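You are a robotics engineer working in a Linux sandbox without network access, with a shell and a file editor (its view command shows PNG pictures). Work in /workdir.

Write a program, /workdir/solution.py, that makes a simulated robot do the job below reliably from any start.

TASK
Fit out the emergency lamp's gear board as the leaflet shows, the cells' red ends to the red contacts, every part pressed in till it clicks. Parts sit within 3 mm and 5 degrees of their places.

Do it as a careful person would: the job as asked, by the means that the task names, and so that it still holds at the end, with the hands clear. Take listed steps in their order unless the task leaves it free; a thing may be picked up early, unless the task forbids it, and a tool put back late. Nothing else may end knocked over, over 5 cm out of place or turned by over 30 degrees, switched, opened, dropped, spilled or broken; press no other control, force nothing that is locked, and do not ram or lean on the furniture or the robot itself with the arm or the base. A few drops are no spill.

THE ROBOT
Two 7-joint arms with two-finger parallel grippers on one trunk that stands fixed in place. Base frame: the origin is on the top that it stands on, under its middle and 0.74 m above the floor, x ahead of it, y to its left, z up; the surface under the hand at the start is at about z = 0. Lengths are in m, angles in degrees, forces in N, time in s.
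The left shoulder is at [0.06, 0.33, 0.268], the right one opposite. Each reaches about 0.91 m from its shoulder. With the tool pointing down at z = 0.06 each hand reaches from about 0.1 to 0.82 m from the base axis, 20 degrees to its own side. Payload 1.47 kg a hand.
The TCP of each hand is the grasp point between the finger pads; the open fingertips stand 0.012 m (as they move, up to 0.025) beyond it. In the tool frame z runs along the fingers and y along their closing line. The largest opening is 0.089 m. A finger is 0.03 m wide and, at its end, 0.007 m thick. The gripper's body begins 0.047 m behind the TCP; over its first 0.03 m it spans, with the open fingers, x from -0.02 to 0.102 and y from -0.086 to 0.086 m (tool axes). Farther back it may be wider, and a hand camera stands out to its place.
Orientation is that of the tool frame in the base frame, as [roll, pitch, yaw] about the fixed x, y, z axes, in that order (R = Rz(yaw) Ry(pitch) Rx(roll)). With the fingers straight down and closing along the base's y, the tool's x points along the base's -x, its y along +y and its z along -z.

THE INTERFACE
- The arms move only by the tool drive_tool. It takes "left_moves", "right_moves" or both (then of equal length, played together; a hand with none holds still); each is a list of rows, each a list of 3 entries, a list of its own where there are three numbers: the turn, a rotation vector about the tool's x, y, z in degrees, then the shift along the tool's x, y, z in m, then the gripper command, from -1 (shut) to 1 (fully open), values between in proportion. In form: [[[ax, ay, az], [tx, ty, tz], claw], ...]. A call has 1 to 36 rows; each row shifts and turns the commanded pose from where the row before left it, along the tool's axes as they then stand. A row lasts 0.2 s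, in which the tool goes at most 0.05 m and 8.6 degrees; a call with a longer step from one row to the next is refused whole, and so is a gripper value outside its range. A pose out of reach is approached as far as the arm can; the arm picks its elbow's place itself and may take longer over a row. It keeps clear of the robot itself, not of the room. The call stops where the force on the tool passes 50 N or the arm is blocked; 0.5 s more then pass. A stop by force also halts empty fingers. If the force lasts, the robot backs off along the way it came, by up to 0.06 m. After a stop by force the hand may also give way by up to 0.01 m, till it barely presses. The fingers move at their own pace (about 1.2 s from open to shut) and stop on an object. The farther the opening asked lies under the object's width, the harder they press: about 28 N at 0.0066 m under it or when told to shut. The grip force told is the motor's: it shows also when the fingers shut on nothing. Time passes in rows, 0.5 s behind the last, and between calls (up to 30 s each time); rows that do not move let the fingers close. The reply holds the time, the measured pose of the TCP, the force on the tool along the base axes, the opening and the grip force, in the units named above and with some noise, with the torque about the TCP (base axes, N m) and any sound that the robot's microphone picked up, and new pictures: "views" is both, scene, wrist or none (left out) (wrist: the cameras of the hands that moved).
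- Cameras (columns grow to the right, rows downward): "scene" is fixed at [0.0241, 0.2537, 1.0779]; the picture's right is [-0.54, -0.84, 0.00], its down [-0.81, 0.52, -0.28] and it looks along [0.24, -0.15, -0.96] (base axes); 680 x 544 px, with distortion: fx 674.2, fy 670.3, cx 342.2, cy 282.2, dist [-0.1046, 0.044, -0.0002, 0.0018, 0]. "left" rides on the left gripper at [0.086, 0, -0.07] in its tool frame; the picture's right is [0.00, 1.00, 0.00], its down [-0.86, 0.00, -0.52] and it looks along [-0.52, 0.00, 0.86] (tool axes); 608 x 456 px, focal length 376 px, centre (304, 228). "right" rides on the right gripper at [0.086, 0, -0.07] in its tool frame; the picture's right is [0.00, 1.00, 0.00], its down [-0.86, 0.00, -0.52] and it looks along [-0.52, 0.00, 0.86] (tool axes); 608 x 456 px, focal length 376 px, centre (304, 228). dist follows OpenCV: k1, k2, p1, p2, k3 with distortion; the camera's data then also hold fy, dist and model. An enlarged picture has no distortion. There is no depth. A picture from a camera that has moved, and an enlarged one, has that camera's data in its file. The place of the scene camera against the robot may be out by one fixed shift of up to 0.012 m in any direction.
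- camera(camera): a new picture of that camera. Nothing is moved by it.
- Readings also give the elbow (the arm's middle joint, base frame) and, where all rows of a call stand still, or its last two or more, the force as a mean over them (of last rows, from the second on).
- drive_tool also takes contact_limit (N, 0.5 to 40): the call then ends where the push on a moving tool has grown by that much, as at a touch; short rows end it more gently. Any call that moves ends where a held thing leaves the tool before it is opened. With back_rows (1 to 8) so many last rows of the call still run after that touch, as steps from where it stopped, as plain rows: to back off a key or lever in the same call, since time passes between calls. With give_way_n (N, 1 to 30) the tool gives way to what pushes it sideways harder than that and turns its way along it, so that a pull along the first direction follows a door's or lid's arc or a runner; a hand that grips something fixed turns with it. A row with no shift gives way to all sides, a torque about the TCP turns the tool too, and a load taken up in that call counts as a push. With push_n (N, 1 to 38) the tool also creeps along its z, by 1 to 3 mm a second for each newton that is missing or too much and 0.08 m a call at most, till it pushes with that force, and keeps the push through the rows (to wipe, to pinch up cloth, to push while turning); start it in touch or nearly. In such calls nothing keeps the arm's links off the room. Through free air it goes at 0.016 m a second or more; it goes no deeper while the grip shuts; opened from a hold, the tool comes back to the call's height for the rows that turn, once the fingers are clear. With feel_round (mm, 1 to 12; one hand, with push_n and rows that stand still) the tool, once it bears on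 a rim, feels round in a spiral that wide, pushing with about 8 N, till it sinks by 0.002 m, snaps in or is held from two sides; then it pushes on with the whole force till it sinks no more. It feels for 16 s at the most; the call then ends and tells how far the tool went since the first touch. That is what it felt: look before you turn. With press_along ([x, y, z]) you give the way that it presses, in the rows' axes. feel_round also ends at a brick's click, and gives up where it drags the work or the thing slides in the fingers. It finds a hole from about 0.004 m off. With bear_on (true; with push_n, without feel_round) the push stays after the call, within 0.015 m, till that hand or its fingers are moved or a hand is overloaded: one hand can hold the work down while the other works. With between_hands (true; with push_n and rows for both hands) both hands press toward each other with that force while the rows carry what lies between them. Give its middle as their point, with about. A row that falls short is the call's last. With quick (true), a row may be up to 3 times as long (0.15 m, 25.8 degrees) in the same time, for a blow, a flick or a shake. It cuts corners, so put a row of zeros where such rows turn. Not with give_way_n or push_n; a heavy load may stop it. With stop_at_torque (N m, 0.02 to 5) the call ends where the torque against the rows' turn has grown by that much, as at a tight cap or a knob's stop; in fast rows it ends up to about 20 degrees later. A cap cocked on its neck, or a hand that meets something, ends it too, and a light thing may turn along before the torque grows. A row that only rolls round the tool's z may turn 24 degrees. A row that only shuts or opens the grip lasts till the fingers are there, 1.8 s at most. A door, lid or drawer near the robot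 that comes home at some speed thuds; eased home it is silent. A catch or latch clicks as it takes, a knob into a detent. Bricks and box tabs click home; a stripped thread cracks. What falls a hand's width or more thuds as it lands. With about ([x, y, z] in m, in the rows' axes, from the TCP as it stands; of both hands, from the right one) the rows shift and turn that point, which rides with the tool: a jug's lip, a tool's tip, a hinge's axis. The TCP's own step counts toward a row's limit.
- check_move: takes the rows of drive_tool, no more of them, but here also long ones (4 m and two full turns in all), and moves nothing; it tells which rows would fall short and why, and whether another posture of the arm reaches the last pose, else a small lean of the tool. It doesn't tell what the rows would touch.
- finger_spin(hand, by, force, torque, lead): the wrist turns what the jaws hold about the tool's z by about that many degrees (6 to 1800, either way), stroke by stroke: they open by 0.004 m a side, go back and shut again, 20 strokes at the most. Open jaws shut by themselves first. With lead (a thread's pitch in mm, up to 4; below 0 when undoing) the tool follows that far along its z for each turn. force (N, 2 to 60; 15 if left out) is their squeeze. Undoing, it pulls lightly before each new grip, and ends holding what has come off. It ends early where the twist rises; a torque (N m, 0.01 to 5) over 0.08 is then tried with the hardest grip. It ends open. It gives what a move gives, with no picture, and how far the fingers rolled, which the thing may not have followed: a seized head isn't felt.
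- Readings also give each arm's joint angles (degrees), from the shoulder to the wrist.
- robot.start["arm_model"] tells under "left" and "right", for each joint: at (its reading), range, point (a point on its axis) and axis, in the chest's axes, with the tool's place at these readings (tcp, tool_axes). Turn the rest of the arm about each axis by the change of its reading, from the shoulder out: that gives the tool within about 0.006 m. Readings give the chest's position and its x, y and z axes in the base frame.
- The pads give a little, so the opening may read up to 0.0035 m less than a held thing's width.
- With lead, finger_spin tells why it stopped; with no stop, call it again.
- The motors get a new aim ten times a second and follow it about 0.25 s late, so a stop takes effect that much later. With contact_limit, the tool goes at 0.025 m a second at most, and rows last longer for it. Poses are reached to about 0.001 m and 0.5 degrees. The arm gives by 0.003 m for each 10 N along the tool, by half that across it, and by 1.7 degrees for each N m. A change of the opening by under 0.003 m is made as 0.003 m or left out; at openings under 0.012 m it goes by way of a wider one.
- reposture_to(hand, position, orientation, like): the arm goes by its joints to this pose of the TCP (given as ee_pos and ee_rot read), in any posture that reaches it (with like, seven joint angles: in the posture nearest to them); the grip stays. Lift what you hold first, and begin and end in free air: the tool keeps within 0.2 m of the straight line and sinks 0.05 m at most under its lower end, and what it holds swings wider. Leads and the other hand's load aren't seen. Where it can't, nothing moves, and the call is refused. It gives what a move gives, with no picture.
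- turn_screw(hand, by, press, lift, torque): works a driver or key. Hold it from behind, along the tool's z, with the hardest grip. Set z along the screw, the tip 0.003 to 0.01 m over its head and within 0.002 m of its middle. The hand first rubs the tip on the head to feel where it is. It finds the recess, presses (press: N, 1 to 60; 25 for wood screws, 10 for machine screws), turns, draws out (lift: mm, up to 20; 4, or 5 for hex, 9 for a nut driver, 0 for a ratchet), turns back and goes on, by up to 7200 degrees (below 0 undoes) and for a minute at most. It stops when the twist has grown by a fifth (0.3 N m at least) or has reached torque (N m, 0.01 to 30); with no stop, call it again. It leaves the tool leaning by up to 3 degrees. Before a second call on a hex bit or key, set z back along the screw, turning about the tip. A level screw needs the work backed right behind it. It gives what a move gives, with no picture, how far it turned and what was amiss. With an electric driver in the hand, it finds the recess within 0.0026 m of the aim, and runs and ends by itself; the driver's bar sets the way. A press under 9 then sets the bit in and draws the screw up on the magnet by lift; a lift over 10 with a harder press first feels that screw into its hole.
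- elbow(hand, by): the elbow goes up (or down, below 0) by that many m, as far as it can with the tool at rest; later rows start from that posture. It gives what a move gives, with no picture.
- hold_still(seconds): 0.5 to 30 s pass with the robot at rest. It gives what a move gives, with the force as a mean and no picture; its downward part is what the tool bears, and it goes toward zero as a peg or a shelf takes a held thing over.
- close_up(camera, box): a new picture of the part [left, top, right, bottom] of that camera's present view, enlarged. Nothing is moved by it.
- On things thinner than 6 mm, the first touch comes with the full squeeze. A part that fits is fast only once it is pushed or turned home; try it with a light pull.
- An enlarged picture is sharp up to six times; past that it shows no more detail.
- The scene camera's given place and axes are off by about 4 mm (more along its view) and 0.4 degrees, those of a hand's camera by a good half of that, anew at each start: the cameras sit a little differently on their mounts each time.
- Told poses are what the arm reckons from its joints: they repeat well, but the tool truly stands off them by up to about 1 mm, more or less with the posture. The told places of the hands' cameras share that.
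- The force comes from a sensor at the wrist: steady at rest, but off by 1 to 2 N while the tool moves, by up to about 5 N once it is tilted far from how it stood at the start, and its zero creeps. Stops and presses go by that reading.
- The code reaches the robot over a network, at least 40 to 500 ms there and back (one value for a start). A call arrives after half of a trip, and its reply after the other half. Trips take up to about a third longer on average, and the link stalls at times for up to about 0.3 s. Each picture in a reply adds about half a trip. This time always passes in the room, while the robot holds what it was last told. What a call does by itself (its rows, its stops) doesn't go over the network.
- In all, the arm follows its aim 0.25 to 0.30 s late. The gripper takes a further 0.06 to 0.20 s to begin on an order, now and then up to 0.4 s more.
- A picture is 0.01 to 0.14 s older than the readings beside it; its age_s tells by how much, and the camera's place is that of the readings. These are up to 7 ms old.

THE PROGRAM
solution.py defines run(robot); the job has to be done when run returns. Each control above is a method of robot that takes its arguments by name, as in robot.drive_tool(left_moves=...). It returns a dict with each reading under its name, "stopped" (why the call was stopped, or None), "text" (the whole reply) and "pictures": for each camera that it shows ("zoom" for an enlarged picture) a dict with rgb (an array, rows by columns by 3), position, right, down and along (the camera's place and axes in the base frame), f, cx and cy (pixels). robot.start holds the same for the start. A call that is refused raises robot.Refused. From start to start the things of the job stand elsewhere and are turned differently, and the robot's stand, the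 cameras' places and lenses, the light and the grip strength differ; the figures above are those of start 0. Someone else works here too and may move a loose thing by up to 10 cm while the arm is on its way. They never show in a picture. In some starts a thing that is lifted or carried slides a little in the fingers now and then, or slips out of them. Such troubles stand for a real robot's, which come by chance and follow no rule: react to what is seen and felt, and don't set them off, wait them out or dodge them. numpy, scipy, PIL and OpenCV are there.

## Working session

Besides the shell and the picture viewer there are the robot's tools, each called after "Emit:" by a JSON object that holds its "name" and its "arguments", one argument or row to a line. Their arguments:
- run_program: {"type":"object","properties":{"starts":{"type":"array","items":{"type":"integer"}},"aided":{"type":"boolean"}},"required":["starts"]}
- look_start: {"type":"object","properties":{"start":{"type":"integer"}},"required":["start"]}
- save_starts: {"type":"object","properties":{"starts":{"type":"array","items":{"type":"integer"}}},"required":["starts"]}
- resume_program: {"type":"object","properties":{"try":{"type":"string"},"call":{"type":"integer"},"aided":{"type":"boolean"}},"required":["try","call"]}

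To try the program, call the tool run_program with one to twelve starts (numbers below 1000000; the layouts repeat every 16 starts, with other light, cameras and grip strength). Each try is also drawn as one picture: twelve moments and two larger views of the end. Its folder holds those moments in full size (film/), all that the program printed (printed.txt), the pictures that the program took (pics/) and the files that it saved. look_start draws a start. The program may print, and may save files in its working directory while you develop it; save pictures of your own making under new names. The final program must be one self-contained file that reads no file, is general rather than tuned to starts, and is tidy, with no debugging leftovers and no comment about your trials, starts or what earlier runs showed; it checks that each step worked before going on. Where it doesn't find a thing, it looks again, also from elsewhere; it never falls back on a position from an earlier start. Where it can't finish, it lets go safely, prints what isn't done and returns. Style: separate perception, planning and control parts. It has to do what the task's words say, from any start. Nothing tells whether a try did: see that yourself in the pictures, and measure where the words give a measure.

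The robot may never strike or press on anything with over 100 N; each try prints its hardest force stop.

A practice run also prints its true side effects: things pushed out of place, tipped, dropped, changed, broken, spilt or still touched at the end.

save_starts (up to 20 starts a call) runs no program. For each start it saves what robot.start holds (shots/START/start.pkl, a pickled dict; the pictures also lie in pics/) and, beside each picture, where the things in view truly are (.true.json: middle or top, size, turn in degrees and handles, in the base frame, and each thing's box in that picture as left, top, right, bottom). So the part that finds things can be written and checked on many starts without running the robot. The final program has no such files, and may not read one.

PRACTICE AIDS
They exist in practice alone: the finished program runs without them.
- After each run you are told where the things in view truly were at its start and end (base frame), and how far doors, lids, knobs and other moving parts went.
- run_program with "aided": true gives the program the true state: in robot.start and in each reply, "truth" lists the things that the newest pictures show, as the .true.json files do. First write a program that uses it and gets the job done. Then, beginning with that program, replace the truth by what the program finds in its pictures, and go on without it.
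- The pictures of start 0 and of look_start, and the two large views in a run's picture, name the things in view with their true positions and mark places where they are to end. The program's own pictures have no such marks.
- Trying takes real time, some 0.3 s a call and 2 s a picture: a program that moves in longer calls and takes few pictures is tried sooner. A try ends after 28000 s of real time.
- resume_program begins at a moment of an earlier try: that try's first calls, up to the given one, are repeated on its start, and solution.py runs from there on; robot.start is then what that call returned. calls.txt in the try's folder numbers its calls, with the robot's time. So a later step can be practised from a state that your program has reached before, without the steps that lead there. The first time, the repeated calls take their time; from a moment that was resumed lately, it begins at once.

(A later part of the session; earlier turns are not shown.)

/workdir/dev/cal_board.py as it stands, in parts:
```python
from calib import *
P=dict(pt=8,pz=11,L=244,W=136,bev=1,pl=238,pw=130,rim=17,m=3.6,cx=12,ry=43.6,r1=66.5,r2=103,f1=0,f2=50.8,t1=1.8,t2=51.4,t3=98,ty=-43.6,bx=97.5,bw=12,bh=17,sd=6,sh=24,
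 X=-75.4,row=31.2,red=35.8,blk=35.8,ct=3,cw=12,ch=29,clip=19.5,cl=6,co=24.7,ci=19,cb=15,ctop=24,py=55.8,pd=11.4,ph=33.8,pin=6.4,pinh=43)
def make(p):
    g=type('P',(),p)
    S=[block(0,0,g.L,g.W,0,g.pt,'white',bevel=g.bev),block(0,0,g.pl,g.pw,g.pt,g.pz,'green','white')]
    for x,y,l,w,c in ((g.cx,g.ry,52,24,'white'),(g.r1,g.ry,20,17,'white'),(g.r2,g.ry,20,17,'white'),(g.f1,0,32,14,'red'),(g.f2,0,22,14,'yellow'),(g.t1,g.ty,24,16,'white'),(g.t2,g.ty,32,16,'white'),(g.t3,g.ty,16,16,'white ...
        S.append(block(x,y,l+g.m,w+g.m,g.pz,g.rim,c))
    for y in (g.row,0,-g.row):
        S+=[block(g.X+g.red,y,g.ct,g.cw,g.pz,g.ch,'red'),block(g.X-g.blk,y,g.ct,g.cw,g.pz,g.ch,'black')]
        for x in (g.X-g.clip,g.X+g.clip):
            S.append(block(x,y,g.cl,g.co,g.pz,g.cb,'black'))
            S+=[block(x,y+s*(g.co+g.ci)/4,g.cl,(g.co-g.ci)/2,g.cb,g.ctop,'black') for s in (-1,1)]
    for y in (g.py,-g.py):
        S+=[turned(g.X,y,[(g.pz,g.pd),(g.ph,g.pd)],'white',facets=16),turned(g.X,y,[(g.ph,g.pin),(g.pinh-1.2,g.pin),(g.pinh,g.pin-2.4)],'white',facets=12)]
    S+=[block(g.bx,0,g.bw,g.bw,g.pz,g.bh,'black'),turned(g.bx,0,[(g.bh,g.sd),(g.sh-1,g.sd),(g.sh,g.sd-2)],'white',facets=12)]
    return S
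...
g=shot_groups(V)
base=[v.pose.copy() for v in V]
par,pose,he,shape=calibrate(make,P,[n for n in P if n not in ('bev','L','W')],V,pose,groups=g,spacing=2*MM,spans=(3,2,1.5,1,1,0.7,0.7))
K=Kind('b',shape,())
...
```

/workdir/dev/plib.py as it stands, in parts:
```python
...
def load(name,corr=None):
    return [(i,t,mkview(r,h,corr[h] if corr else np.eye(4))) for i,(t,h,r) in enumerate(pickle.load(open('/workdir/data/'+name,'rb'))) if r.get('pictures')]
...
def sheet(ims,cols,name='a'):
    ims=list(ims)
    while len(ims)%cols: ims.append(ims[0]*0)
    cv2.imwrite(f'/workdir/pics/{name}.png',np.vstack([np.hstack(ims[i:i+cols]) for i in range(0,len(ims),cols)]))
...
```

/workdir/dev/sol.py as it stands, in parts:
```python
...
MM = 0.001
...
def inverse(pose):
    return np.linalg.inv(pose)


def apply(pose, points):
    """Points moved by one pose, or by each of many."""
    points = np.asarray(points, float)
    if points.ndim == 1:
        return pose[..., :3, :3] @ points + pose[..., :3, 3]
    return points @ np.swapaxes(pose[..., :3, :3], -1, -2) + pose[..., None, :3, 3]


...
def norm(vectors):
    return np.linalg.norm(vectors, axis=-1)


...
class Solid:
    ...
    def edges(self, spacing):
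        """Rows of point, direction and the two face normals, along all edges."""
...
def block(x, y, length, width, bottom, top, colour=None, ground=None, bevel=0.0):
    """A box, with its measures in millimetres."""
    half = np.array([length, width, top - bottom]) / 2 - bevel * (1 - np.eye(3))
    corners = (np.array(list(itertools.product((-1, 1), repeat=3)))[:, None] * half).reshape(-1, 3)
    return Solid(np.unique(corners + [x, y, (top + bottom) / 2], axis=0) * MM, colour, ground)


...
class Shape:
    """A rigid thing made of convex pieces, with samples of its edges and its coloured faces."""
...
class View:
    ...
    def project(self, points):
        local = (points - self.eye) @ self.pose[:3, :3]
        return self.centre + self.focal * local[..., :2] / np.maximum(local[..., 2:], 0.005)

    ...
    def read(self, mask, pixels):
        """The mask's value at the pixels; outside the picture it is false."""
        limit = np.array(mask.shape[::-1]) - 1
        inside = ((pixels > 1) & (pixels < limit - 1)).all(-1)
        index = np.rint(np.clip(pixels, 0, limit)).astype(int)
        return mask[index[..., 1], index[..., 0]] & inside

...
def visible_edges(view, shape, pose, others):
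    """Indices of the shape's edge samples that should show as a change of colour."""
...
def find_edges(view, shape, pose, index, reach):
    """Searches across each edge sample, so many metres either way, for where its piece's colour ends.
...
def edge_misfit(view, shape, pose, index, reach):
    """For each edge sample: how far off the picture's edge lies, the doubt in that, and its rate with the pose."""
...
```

View /workdir/pics/a.png

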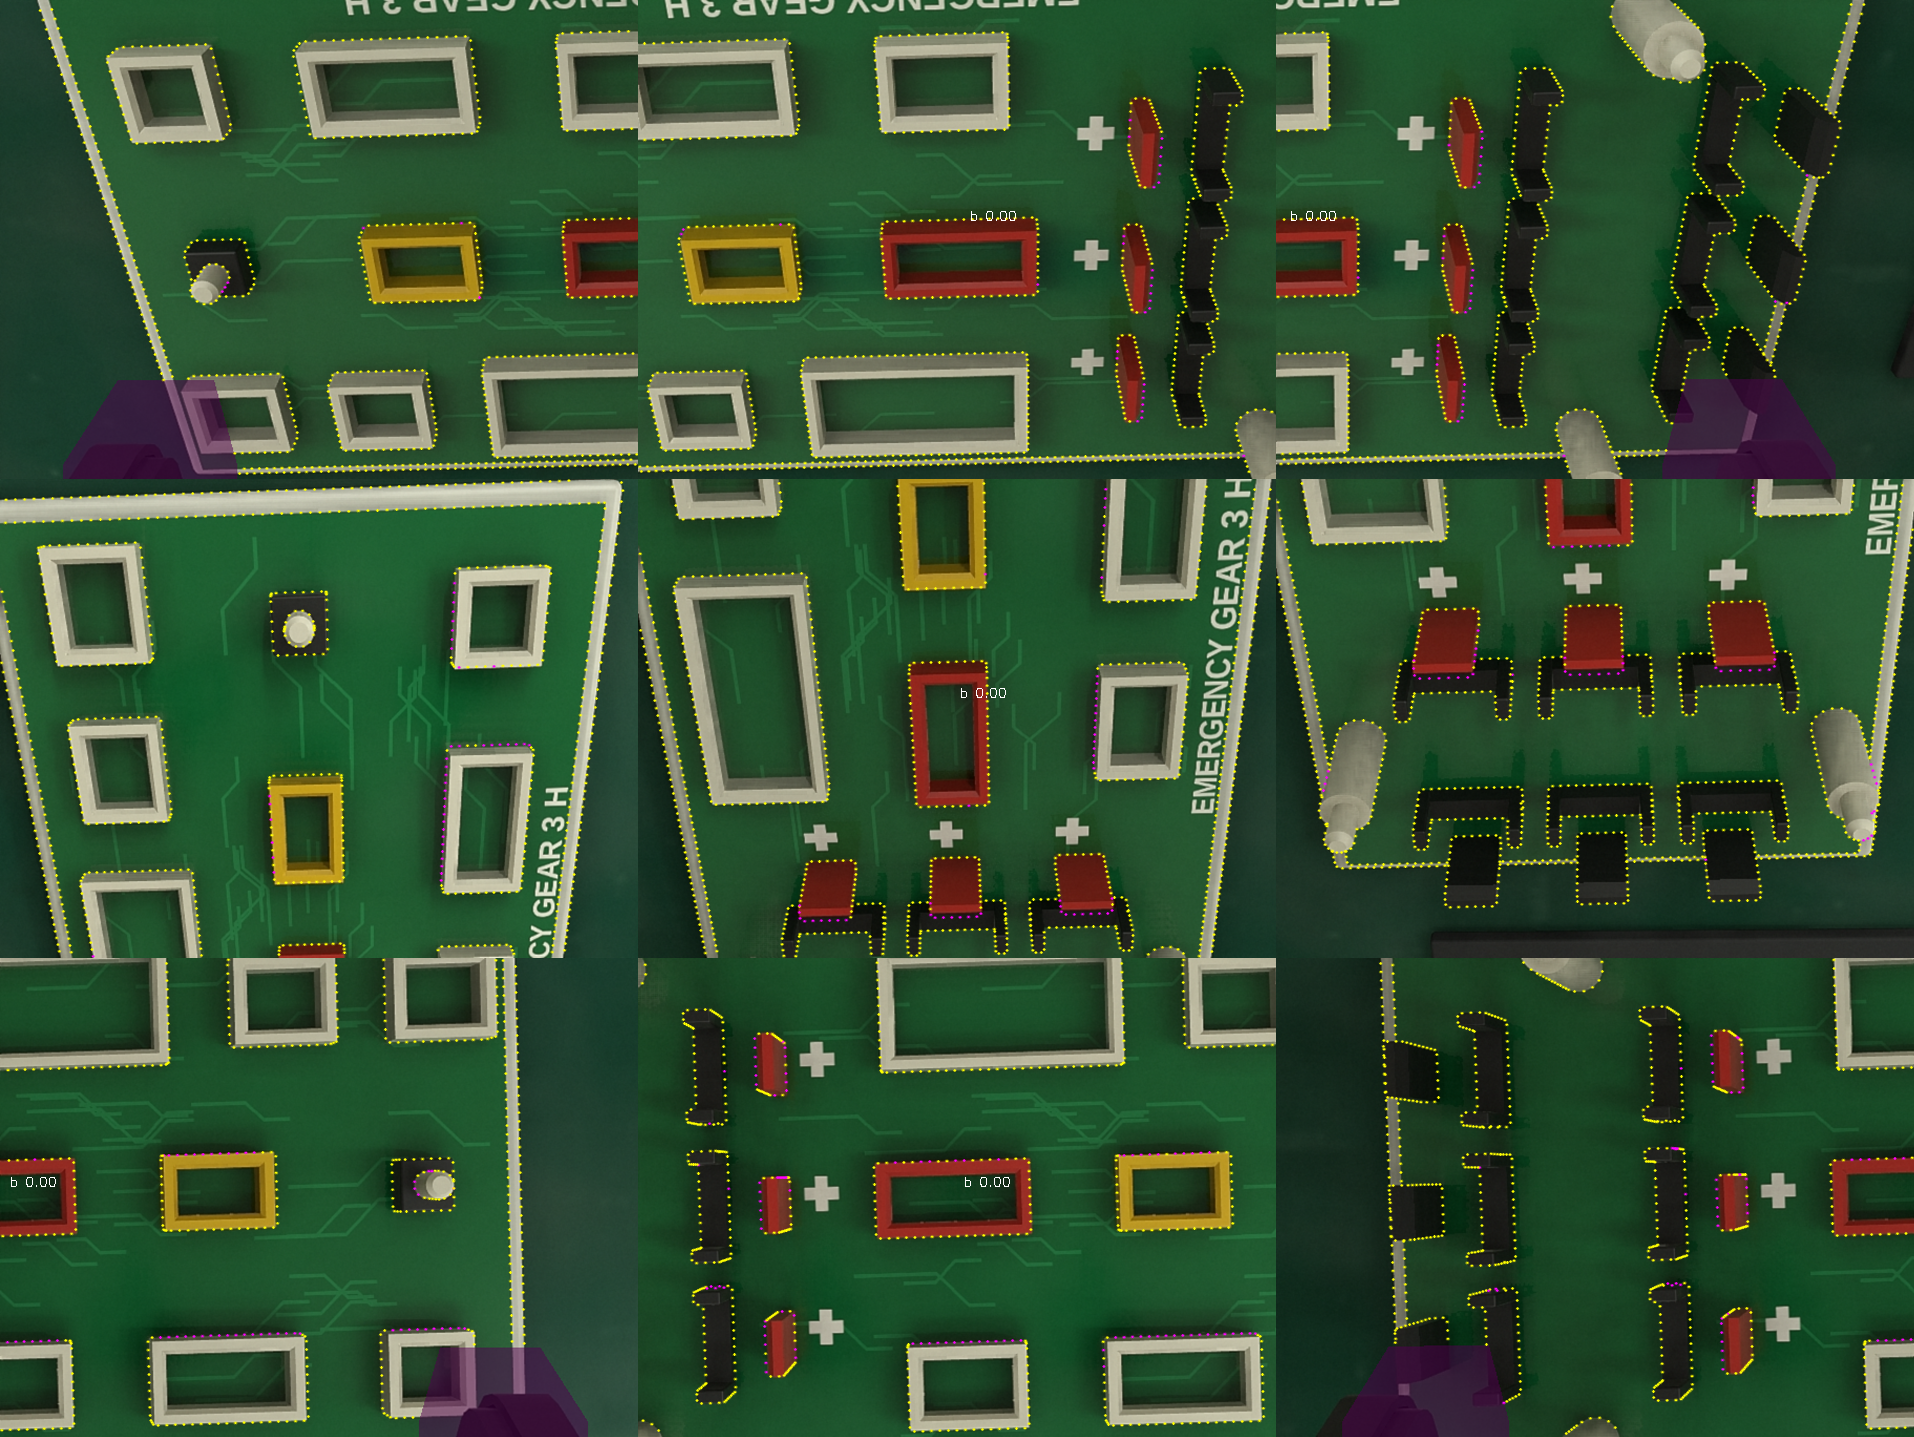

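```bash
cd /workdir; cat >> dev/cal_board.py <<'E'
rows=[]
for v in V:
    if v.focal<500: continue
    idx=visible_edges(v,shape,pose,())
    m,d,_=edge_misfit(v,shape,pose,idx,0.7*MM)
    for i,mm in zip(idx,m):
        o=shape.edge_owner[i]
        if 2<=o<10 and np.isfinite(mm):
            e=shape.edges[i]; cls='vert' if abs(e[1,2])>0.9 else 'top' if e[0,2]>0.014 else 'bot'
            rows.append((shape.solids[o].colour+cls,mm/MM))
for c in sorted({r[0] for r in rows}):
    x=np.array([r[1] for r in rows if r[0]==c]); print(c,len(x),np.median(x).round(2),(np.percentile(x,84)-np.percentile(x,16)).round(2)/2)
E
sed -i "s/P=dict(pt=8,pz=11,/P=dict(pb=1.7,pt=9.4,pz=11,/; s/g.W,0,g.pt/g.W,g.pb,g.pt/; s/not in ('bev','L','W')/not in ('bev','L','W','pz')/; s/pl=238,pw=130/pl=236,pw=128/; s/ry=43.6,r1=66.5,r2=103/ry=43,r1=66,r2=102/; s/ty=-43.6/ty=-43/; s/t3=98/t3=97/; s/^V=\[v/import sol; sol.DARKENING['white']=float(sys.argv[1])\nV=[v/" dev/cal_board.py
(python dev/cal_board.py 0.0 > /tmp/o1 &  python dev/cal_board.py 0.05 > /tmp/o2; wait); cat /tmp/o1 /tmp/o2
```

```text
{'name': 'gear board', 'centre': [0.341, 0.061, 0.022], 'size': [0.244, 0.136, 0.043], 'yaw': -89.0, 'tilt': 0, 'foot_top_z': [0.0, 0.043]}
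med 0.12146104184682902 n 33386 he [ 1.2886 -0.0517  3.4784] [ 0.1331 -0.178   0.1922] df -2.0316802783379586e-11 dv rms [0.1582 0.1282 0.1371] [0.0512 0.041  0.0244]
pose [342.226   62.0209   0.3994] -88.58437228567975 0.1256719958086017
pb=0.42(0.16) pt=9.47(0.03) pl=235.42(0.04) pw=127.65(0.03) rim=17.10(0.03) m=3.37(0.01) cx=11.98(0.02) ry=42.96(0.01) r1=65.94(0.03) r2=101.83(0.03) f1=-0.32(0.03) f2=50.06(0.03) t1=2.00(0.02) t2=50.95(0.03) t3=96.83(0.03) ty=-42.91(0.01) bx=96.90(0.03) bw=11.74(0.04) bh=16.56(0.14) sd=12.28(0.08) sh=20.26(0.22) X=-74.83(0.02) row=30.96(0.01) red=35.20(0.01) blk=35.32(0.02) ct=3.67(0.02) cw=11.86(0.02) ch=28.96(0.04) clip=19.97(0.01) cl=5.84(0.02) co=24.49(0.02) ci=19.01(0.03) cb=15.23(0.03) ctop=24.17(0.03) py=54.95(0.02) pd=11.62(0.03) ph=33.94(0.12) pin=6.86(0.11) pinh=43.08(0.14)
redbot 125 -0.26 0.23
redtop 667 -0.12 0.315
redvert 60 -0.31 0.315
whitebot 1230 -0.04 0.085
whitetop 1742 -0.04 0.075
whitevert 365 -0.18 0.15
yellowbot 187 -0.0 0.27
yellowtop 490 0.21 0.115
yellowvert 90 -0.15 0.255
{'name': 'gear board', 'centre': [0.341, 0.061, 0.022], 'size': [0.244, 0.136, 0.043], 'yaw': -89.0, 'tilt': 0, 'foot_top_z': [0.0, 0.043]}
med 0.09921950869504732 n 35266 he [ 1.3519 -0.0546  3.1468] [ 0.1421 -0.1901  0.2491] df -1.2984317312465695e-11 dv rms [0.142  0.1032 0.1257] [0.03   0.0273 0.0211]
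pose [342.2294  61.9988   0.2323] -88.64088184437857 0.1218783144098891
pb=1.34(0.11) pt=9.38(0.03) pl=235.83(0.03) pw=127.91(0.02) rim=17.17(0.02) m=3.13(0.01) cx=12.01(0.02) ry=42.99(0.01) r1=66.04(0.02) r2=101.99(0.03) f1=-0.26(0.02) f2=50.34(0.02) t1=2.01(0.02) t2=51.17(0.03) t3=96.94(0.03) ty=-43.04(0.01) bx=97.06(0.03) bw=11.76(0.04) bh=16.51(0.14) sd=12.25(0.08) sh=21.25(0.19) X=-74.97(0.01) row=31.01(0.01) red=35.27(0.01) blk=35.38(0.02) ct=3.67(0.02) cw=11.88(0.02) ch=29.02(0.04) clip=20.00(0.01) cl=5.85(0.02) co=24.54(0.02) ci=19.05(0.03) cb=15.26(0.03) ctop=24.21(0.03) py=55.02(0.02) pd=11.49(0.03) ph=33.97(0.10) pin=6.74(0.09) pinh=42.83(0.11)
redbot 125 -0.16 0.165
redtop 665 -0.04 0.335
redvert 60 -0.17 0.24
whitebot 1522 -0.02 0.06
whitetop 1896 -0.03 0.055
whitevert 371 -0.05 0.11
yellowbot 187 -0.05 0.195
yellowtop 490 0.32 0.23
yellowvert 90 0.08 0.34
```

```bash
cd /workdir; python - <<'E'
s=open('dev/cal_board.py').read()
s=s.replace("for x,y,l,w,c in ((g.cx","for k,(x,y,l,w,c) in enumerate(((g.cx").replace("(g.t3,g.ty,16,16,'white')):","(g.t3,g.ty,16,16,'white'))):")
s=s.replace("S.append(block(x,y,l+g.m,w+g.m,g.pz,g.rim,c))","S.append(block(x,y+p[f'y{k}'],l+p[f'l{k}'],w+p[f'w{k}'],g.pz,g.rim,c))")
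s=s.replace("def make(p):","for k in range(8): P.update({f'y{k}':0,f'l{k}':3.1,f'w{k}':3.1})\nP.update(ry=43,ty=-43,sh=25,bh=17,X=-75,row=31,py=55,clip=20,red=35.3,blk=35.3,ct=3.7)\ndef make(p):")
s=s.replace("not in ('bev','L','W','pz')","not in ('bev','L','W','pz','m','ry','ty')").replace("spans=(3,2,1.5,1,1,0.7,0.7)","spans=(2,1.5,1,1,0.7,0.7)")
open('dev/cal_board.py','w').write(s)
E
python dev/cal_board.py 0.1
```

```text
{'name': 'gear board', 'centre': [0.341, 0.061, 0.022], 'size': [0.244, 0.136, 0.043], 'yaw': -89.0, 'tilt': 0, 'foot_top_z': [0.0, 0.043]}
med 0.08495883218630537 n 35565 he [1.3793 0.0077 3.0648] [ 0.1585 -0.1962  0.2593] df -6.972863274389552e-13 dv rms [0.1323 0.1004 0.1318] [0.0238 0.0282 0.0219]
pose [342.2256  61.9796   0.1622] -88.65395708984717 0.11325149877269353
pb=1.65(0.09) pt=9.38(0.03) pl=235.95(0.03) pw=127.98(0.02) rim=17.20(0.02) cx=11.99(0.02) r1=66.04(0.02) r2=102.03(0.03) f1=0.04(0.02) f2=50.38(0.02) t1=2.00(0.02) t2=51.04(0.02) t3=97.02(0.03) bx=97.07(0.03) bw=11.77(0.04) bh=16.84(0.09) sd=6.27(0.06) sh=25.22(0.09) X=-75.02(0.01) row=31.02(0.01) red=35.29(0.01) blk=35.39(0.02) ct=3.67(0.02) cw=11.88(0.02) ch=29.05(0.04) clip=20.01(0.01) cl=5.85(0.02) co=24.54(0.02) ci=19.05(0.03) cb=15.29(0.03) ctop=24.25(0.03) py=55.04(0.02) pd=11.42(0.02) ph=33.98(0.10) pin=6.57(0.08) pinh=42.89(0.10) y0=0.02(0.01) l0=3.12(0.03) w0=3.06(0.02) y1=0.02(0.02) l1=3.05(0.03) w1=3.09(0.03) y2=0.03(0.02) l2=3.05(0.04) w2=3.09(0.04) y3=-0.08(0.01) l3=2.46(0.04) w3=2.39(0.03) y4=-0.45(0.02) l4=3.01(0.04) w4=2.93(0.03) y5=-0.36(0.02) l5=3.14(0.03) w5=2.41(0.04) y6=-0.39(0.02) l6=2.54(0.04) w6=2.31(0.03) y7=-0.09(0.02) l7=3.58(0.04) w7=2.94(0.05)
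redbot 120 0.12 0.075
redtop 634 -0.02 0.075
redvert 60 0.21 0.08
whitebot 1760 -0.03 0.07
whitetop 1893 -0.02 0.045
whitevert 379 -0.02 0.12
yellowbot 187 -0.0 0.245
yellowtop 490 -0.02 0.055
yellowvert 90 0.05 0.38
```

```bash
cd /workdir; cat >> dev/cal_board.py <<'E'
pickle.dump((V,pose),open('/tmp/bv.pkl','wb'))
E
python dev/cal_board.py 0.1 >/dev/null; cat > /tmp/t.py <<'E'
import sys; sys.path.insert(0,'/workdir/dev')
from plib import *
V,pose=pickle.load(open('/tmp/bv.pkl','rb'))
def ortho(v,pose,x0,y0,w,h,z,res):
    g=np.stack(np.meshgrid(x0+np.arange(-w/2,w/2,res),y0-np.arange(-h/2,h/2,res)),-1)
    P=apply(pose,(np.dstack([g,np.full(g.shape[:2],z)])*MM).reshape(-1,3)); u=v.project(P).reshape(g.shape).astype(np.float32)
    return cv2.remap(v.rgb[:,:,::-1].copy(),u,None,cv2.INTER_CUBIC),v.read(v.free,u)
ims=[]
for x,y,l,w in ((66,43,20,17),(0,0,32,14),(50,0,22,14),(2,-43,24,16),(51,-43,32,16),(97,-43,16,16)):
    c=[]
    for v in V:
        if v.focal>500:
            im,ok=ortho(v,pose,x,y,44,28,17.2,0.1)
            if ok.mean()>0.95:
                e=apply(inverse(pose),v.eye)-np.array([x,y,17])*MM
                cv2.rectangle(im,(220-l*5,140-w*5),(220+l*5,140+w*5),(255,0,255),1)
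                c.append((norm(e[:2])/e[2],im))
    c.sort(key=lambda t:t[0]); ims+=[i for _,i in c[:4]]
sheet(ims,4)
E
python /tmp/t.py
```

```text
(no output)
```

View /workdir/pics/a.png

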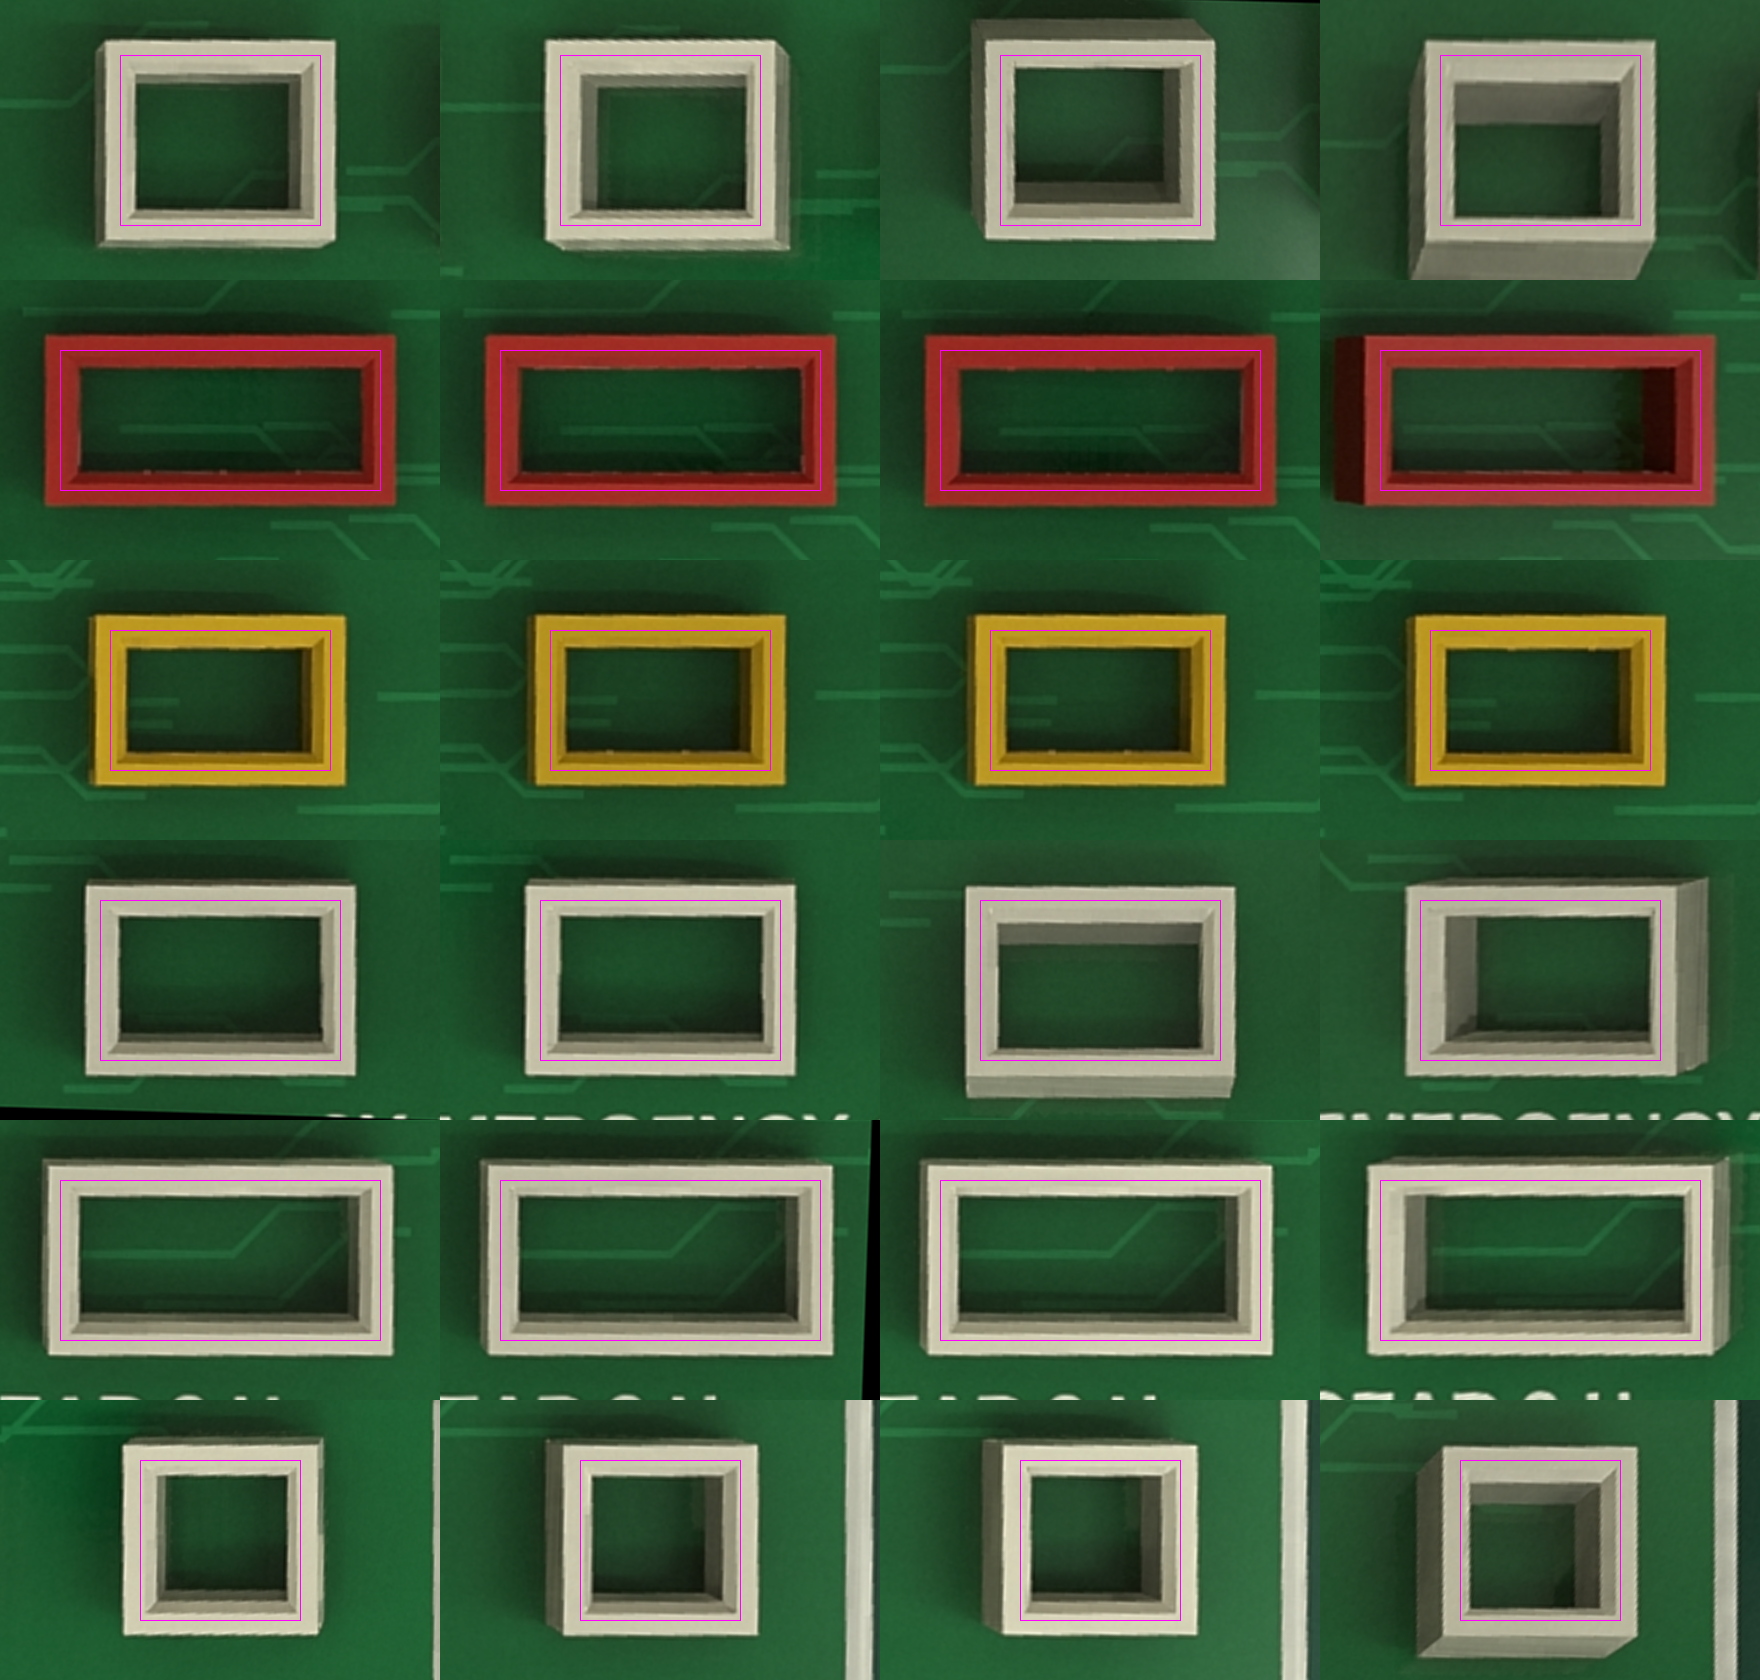

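```bash
cd /workdir; cat > /tmp/t.py <<'E'
import sys; sys.path.insert(0,'/workdir/dev')
from plib import *
V,pose=pickle.load(open('/tmp/bv.pkl','rb'))
S=Shape([block(50,0,25,17,11,17.2,'yellow'),block(51,-43,35,19,11,17.2,'white'),block(66,43,23,20,11,17.2,'white')])
ims=[]
for v in V:
    if v.focal<500: continue
    for k,c in enumerate(([.05,0,.017],[.051,-.043,.017])):
        u=v.project(apply(pose,c)).astype(int)
        if not (100<u[0]<508 and 75<u[1]<380): continue
        idx=visible_edges(v,S,pose,()); idx=idx[S.edge_owner[idx]==k]
        P,ac,f,ok=find_edges(v,S,pose,idx,1*MM)
        im=cv2.resize(v.rgb[u[1]-75:u[1]+75,u[0]-100:u[0]+100,::-1],None,fx=3,fy=3,interpolation=cv2.INTER_CUBIC)
        for a,b,o in zip(v.project(P),f,ok):
            for q,col in ((a,(255,255,0)),(b,(0,0,255) if o else (255,0,255))):
                w=((q-u+[100,75]+0.5)*3-0.5); cv2.circle(im,(int(w[0]*16),int(w[1]*16)),20,col,-1,cv2.LINE_AA,4)
        ims.append(im)
sheet(ims[:12],3)
E
python /tmp/t.py
```

```text
(no output)
```

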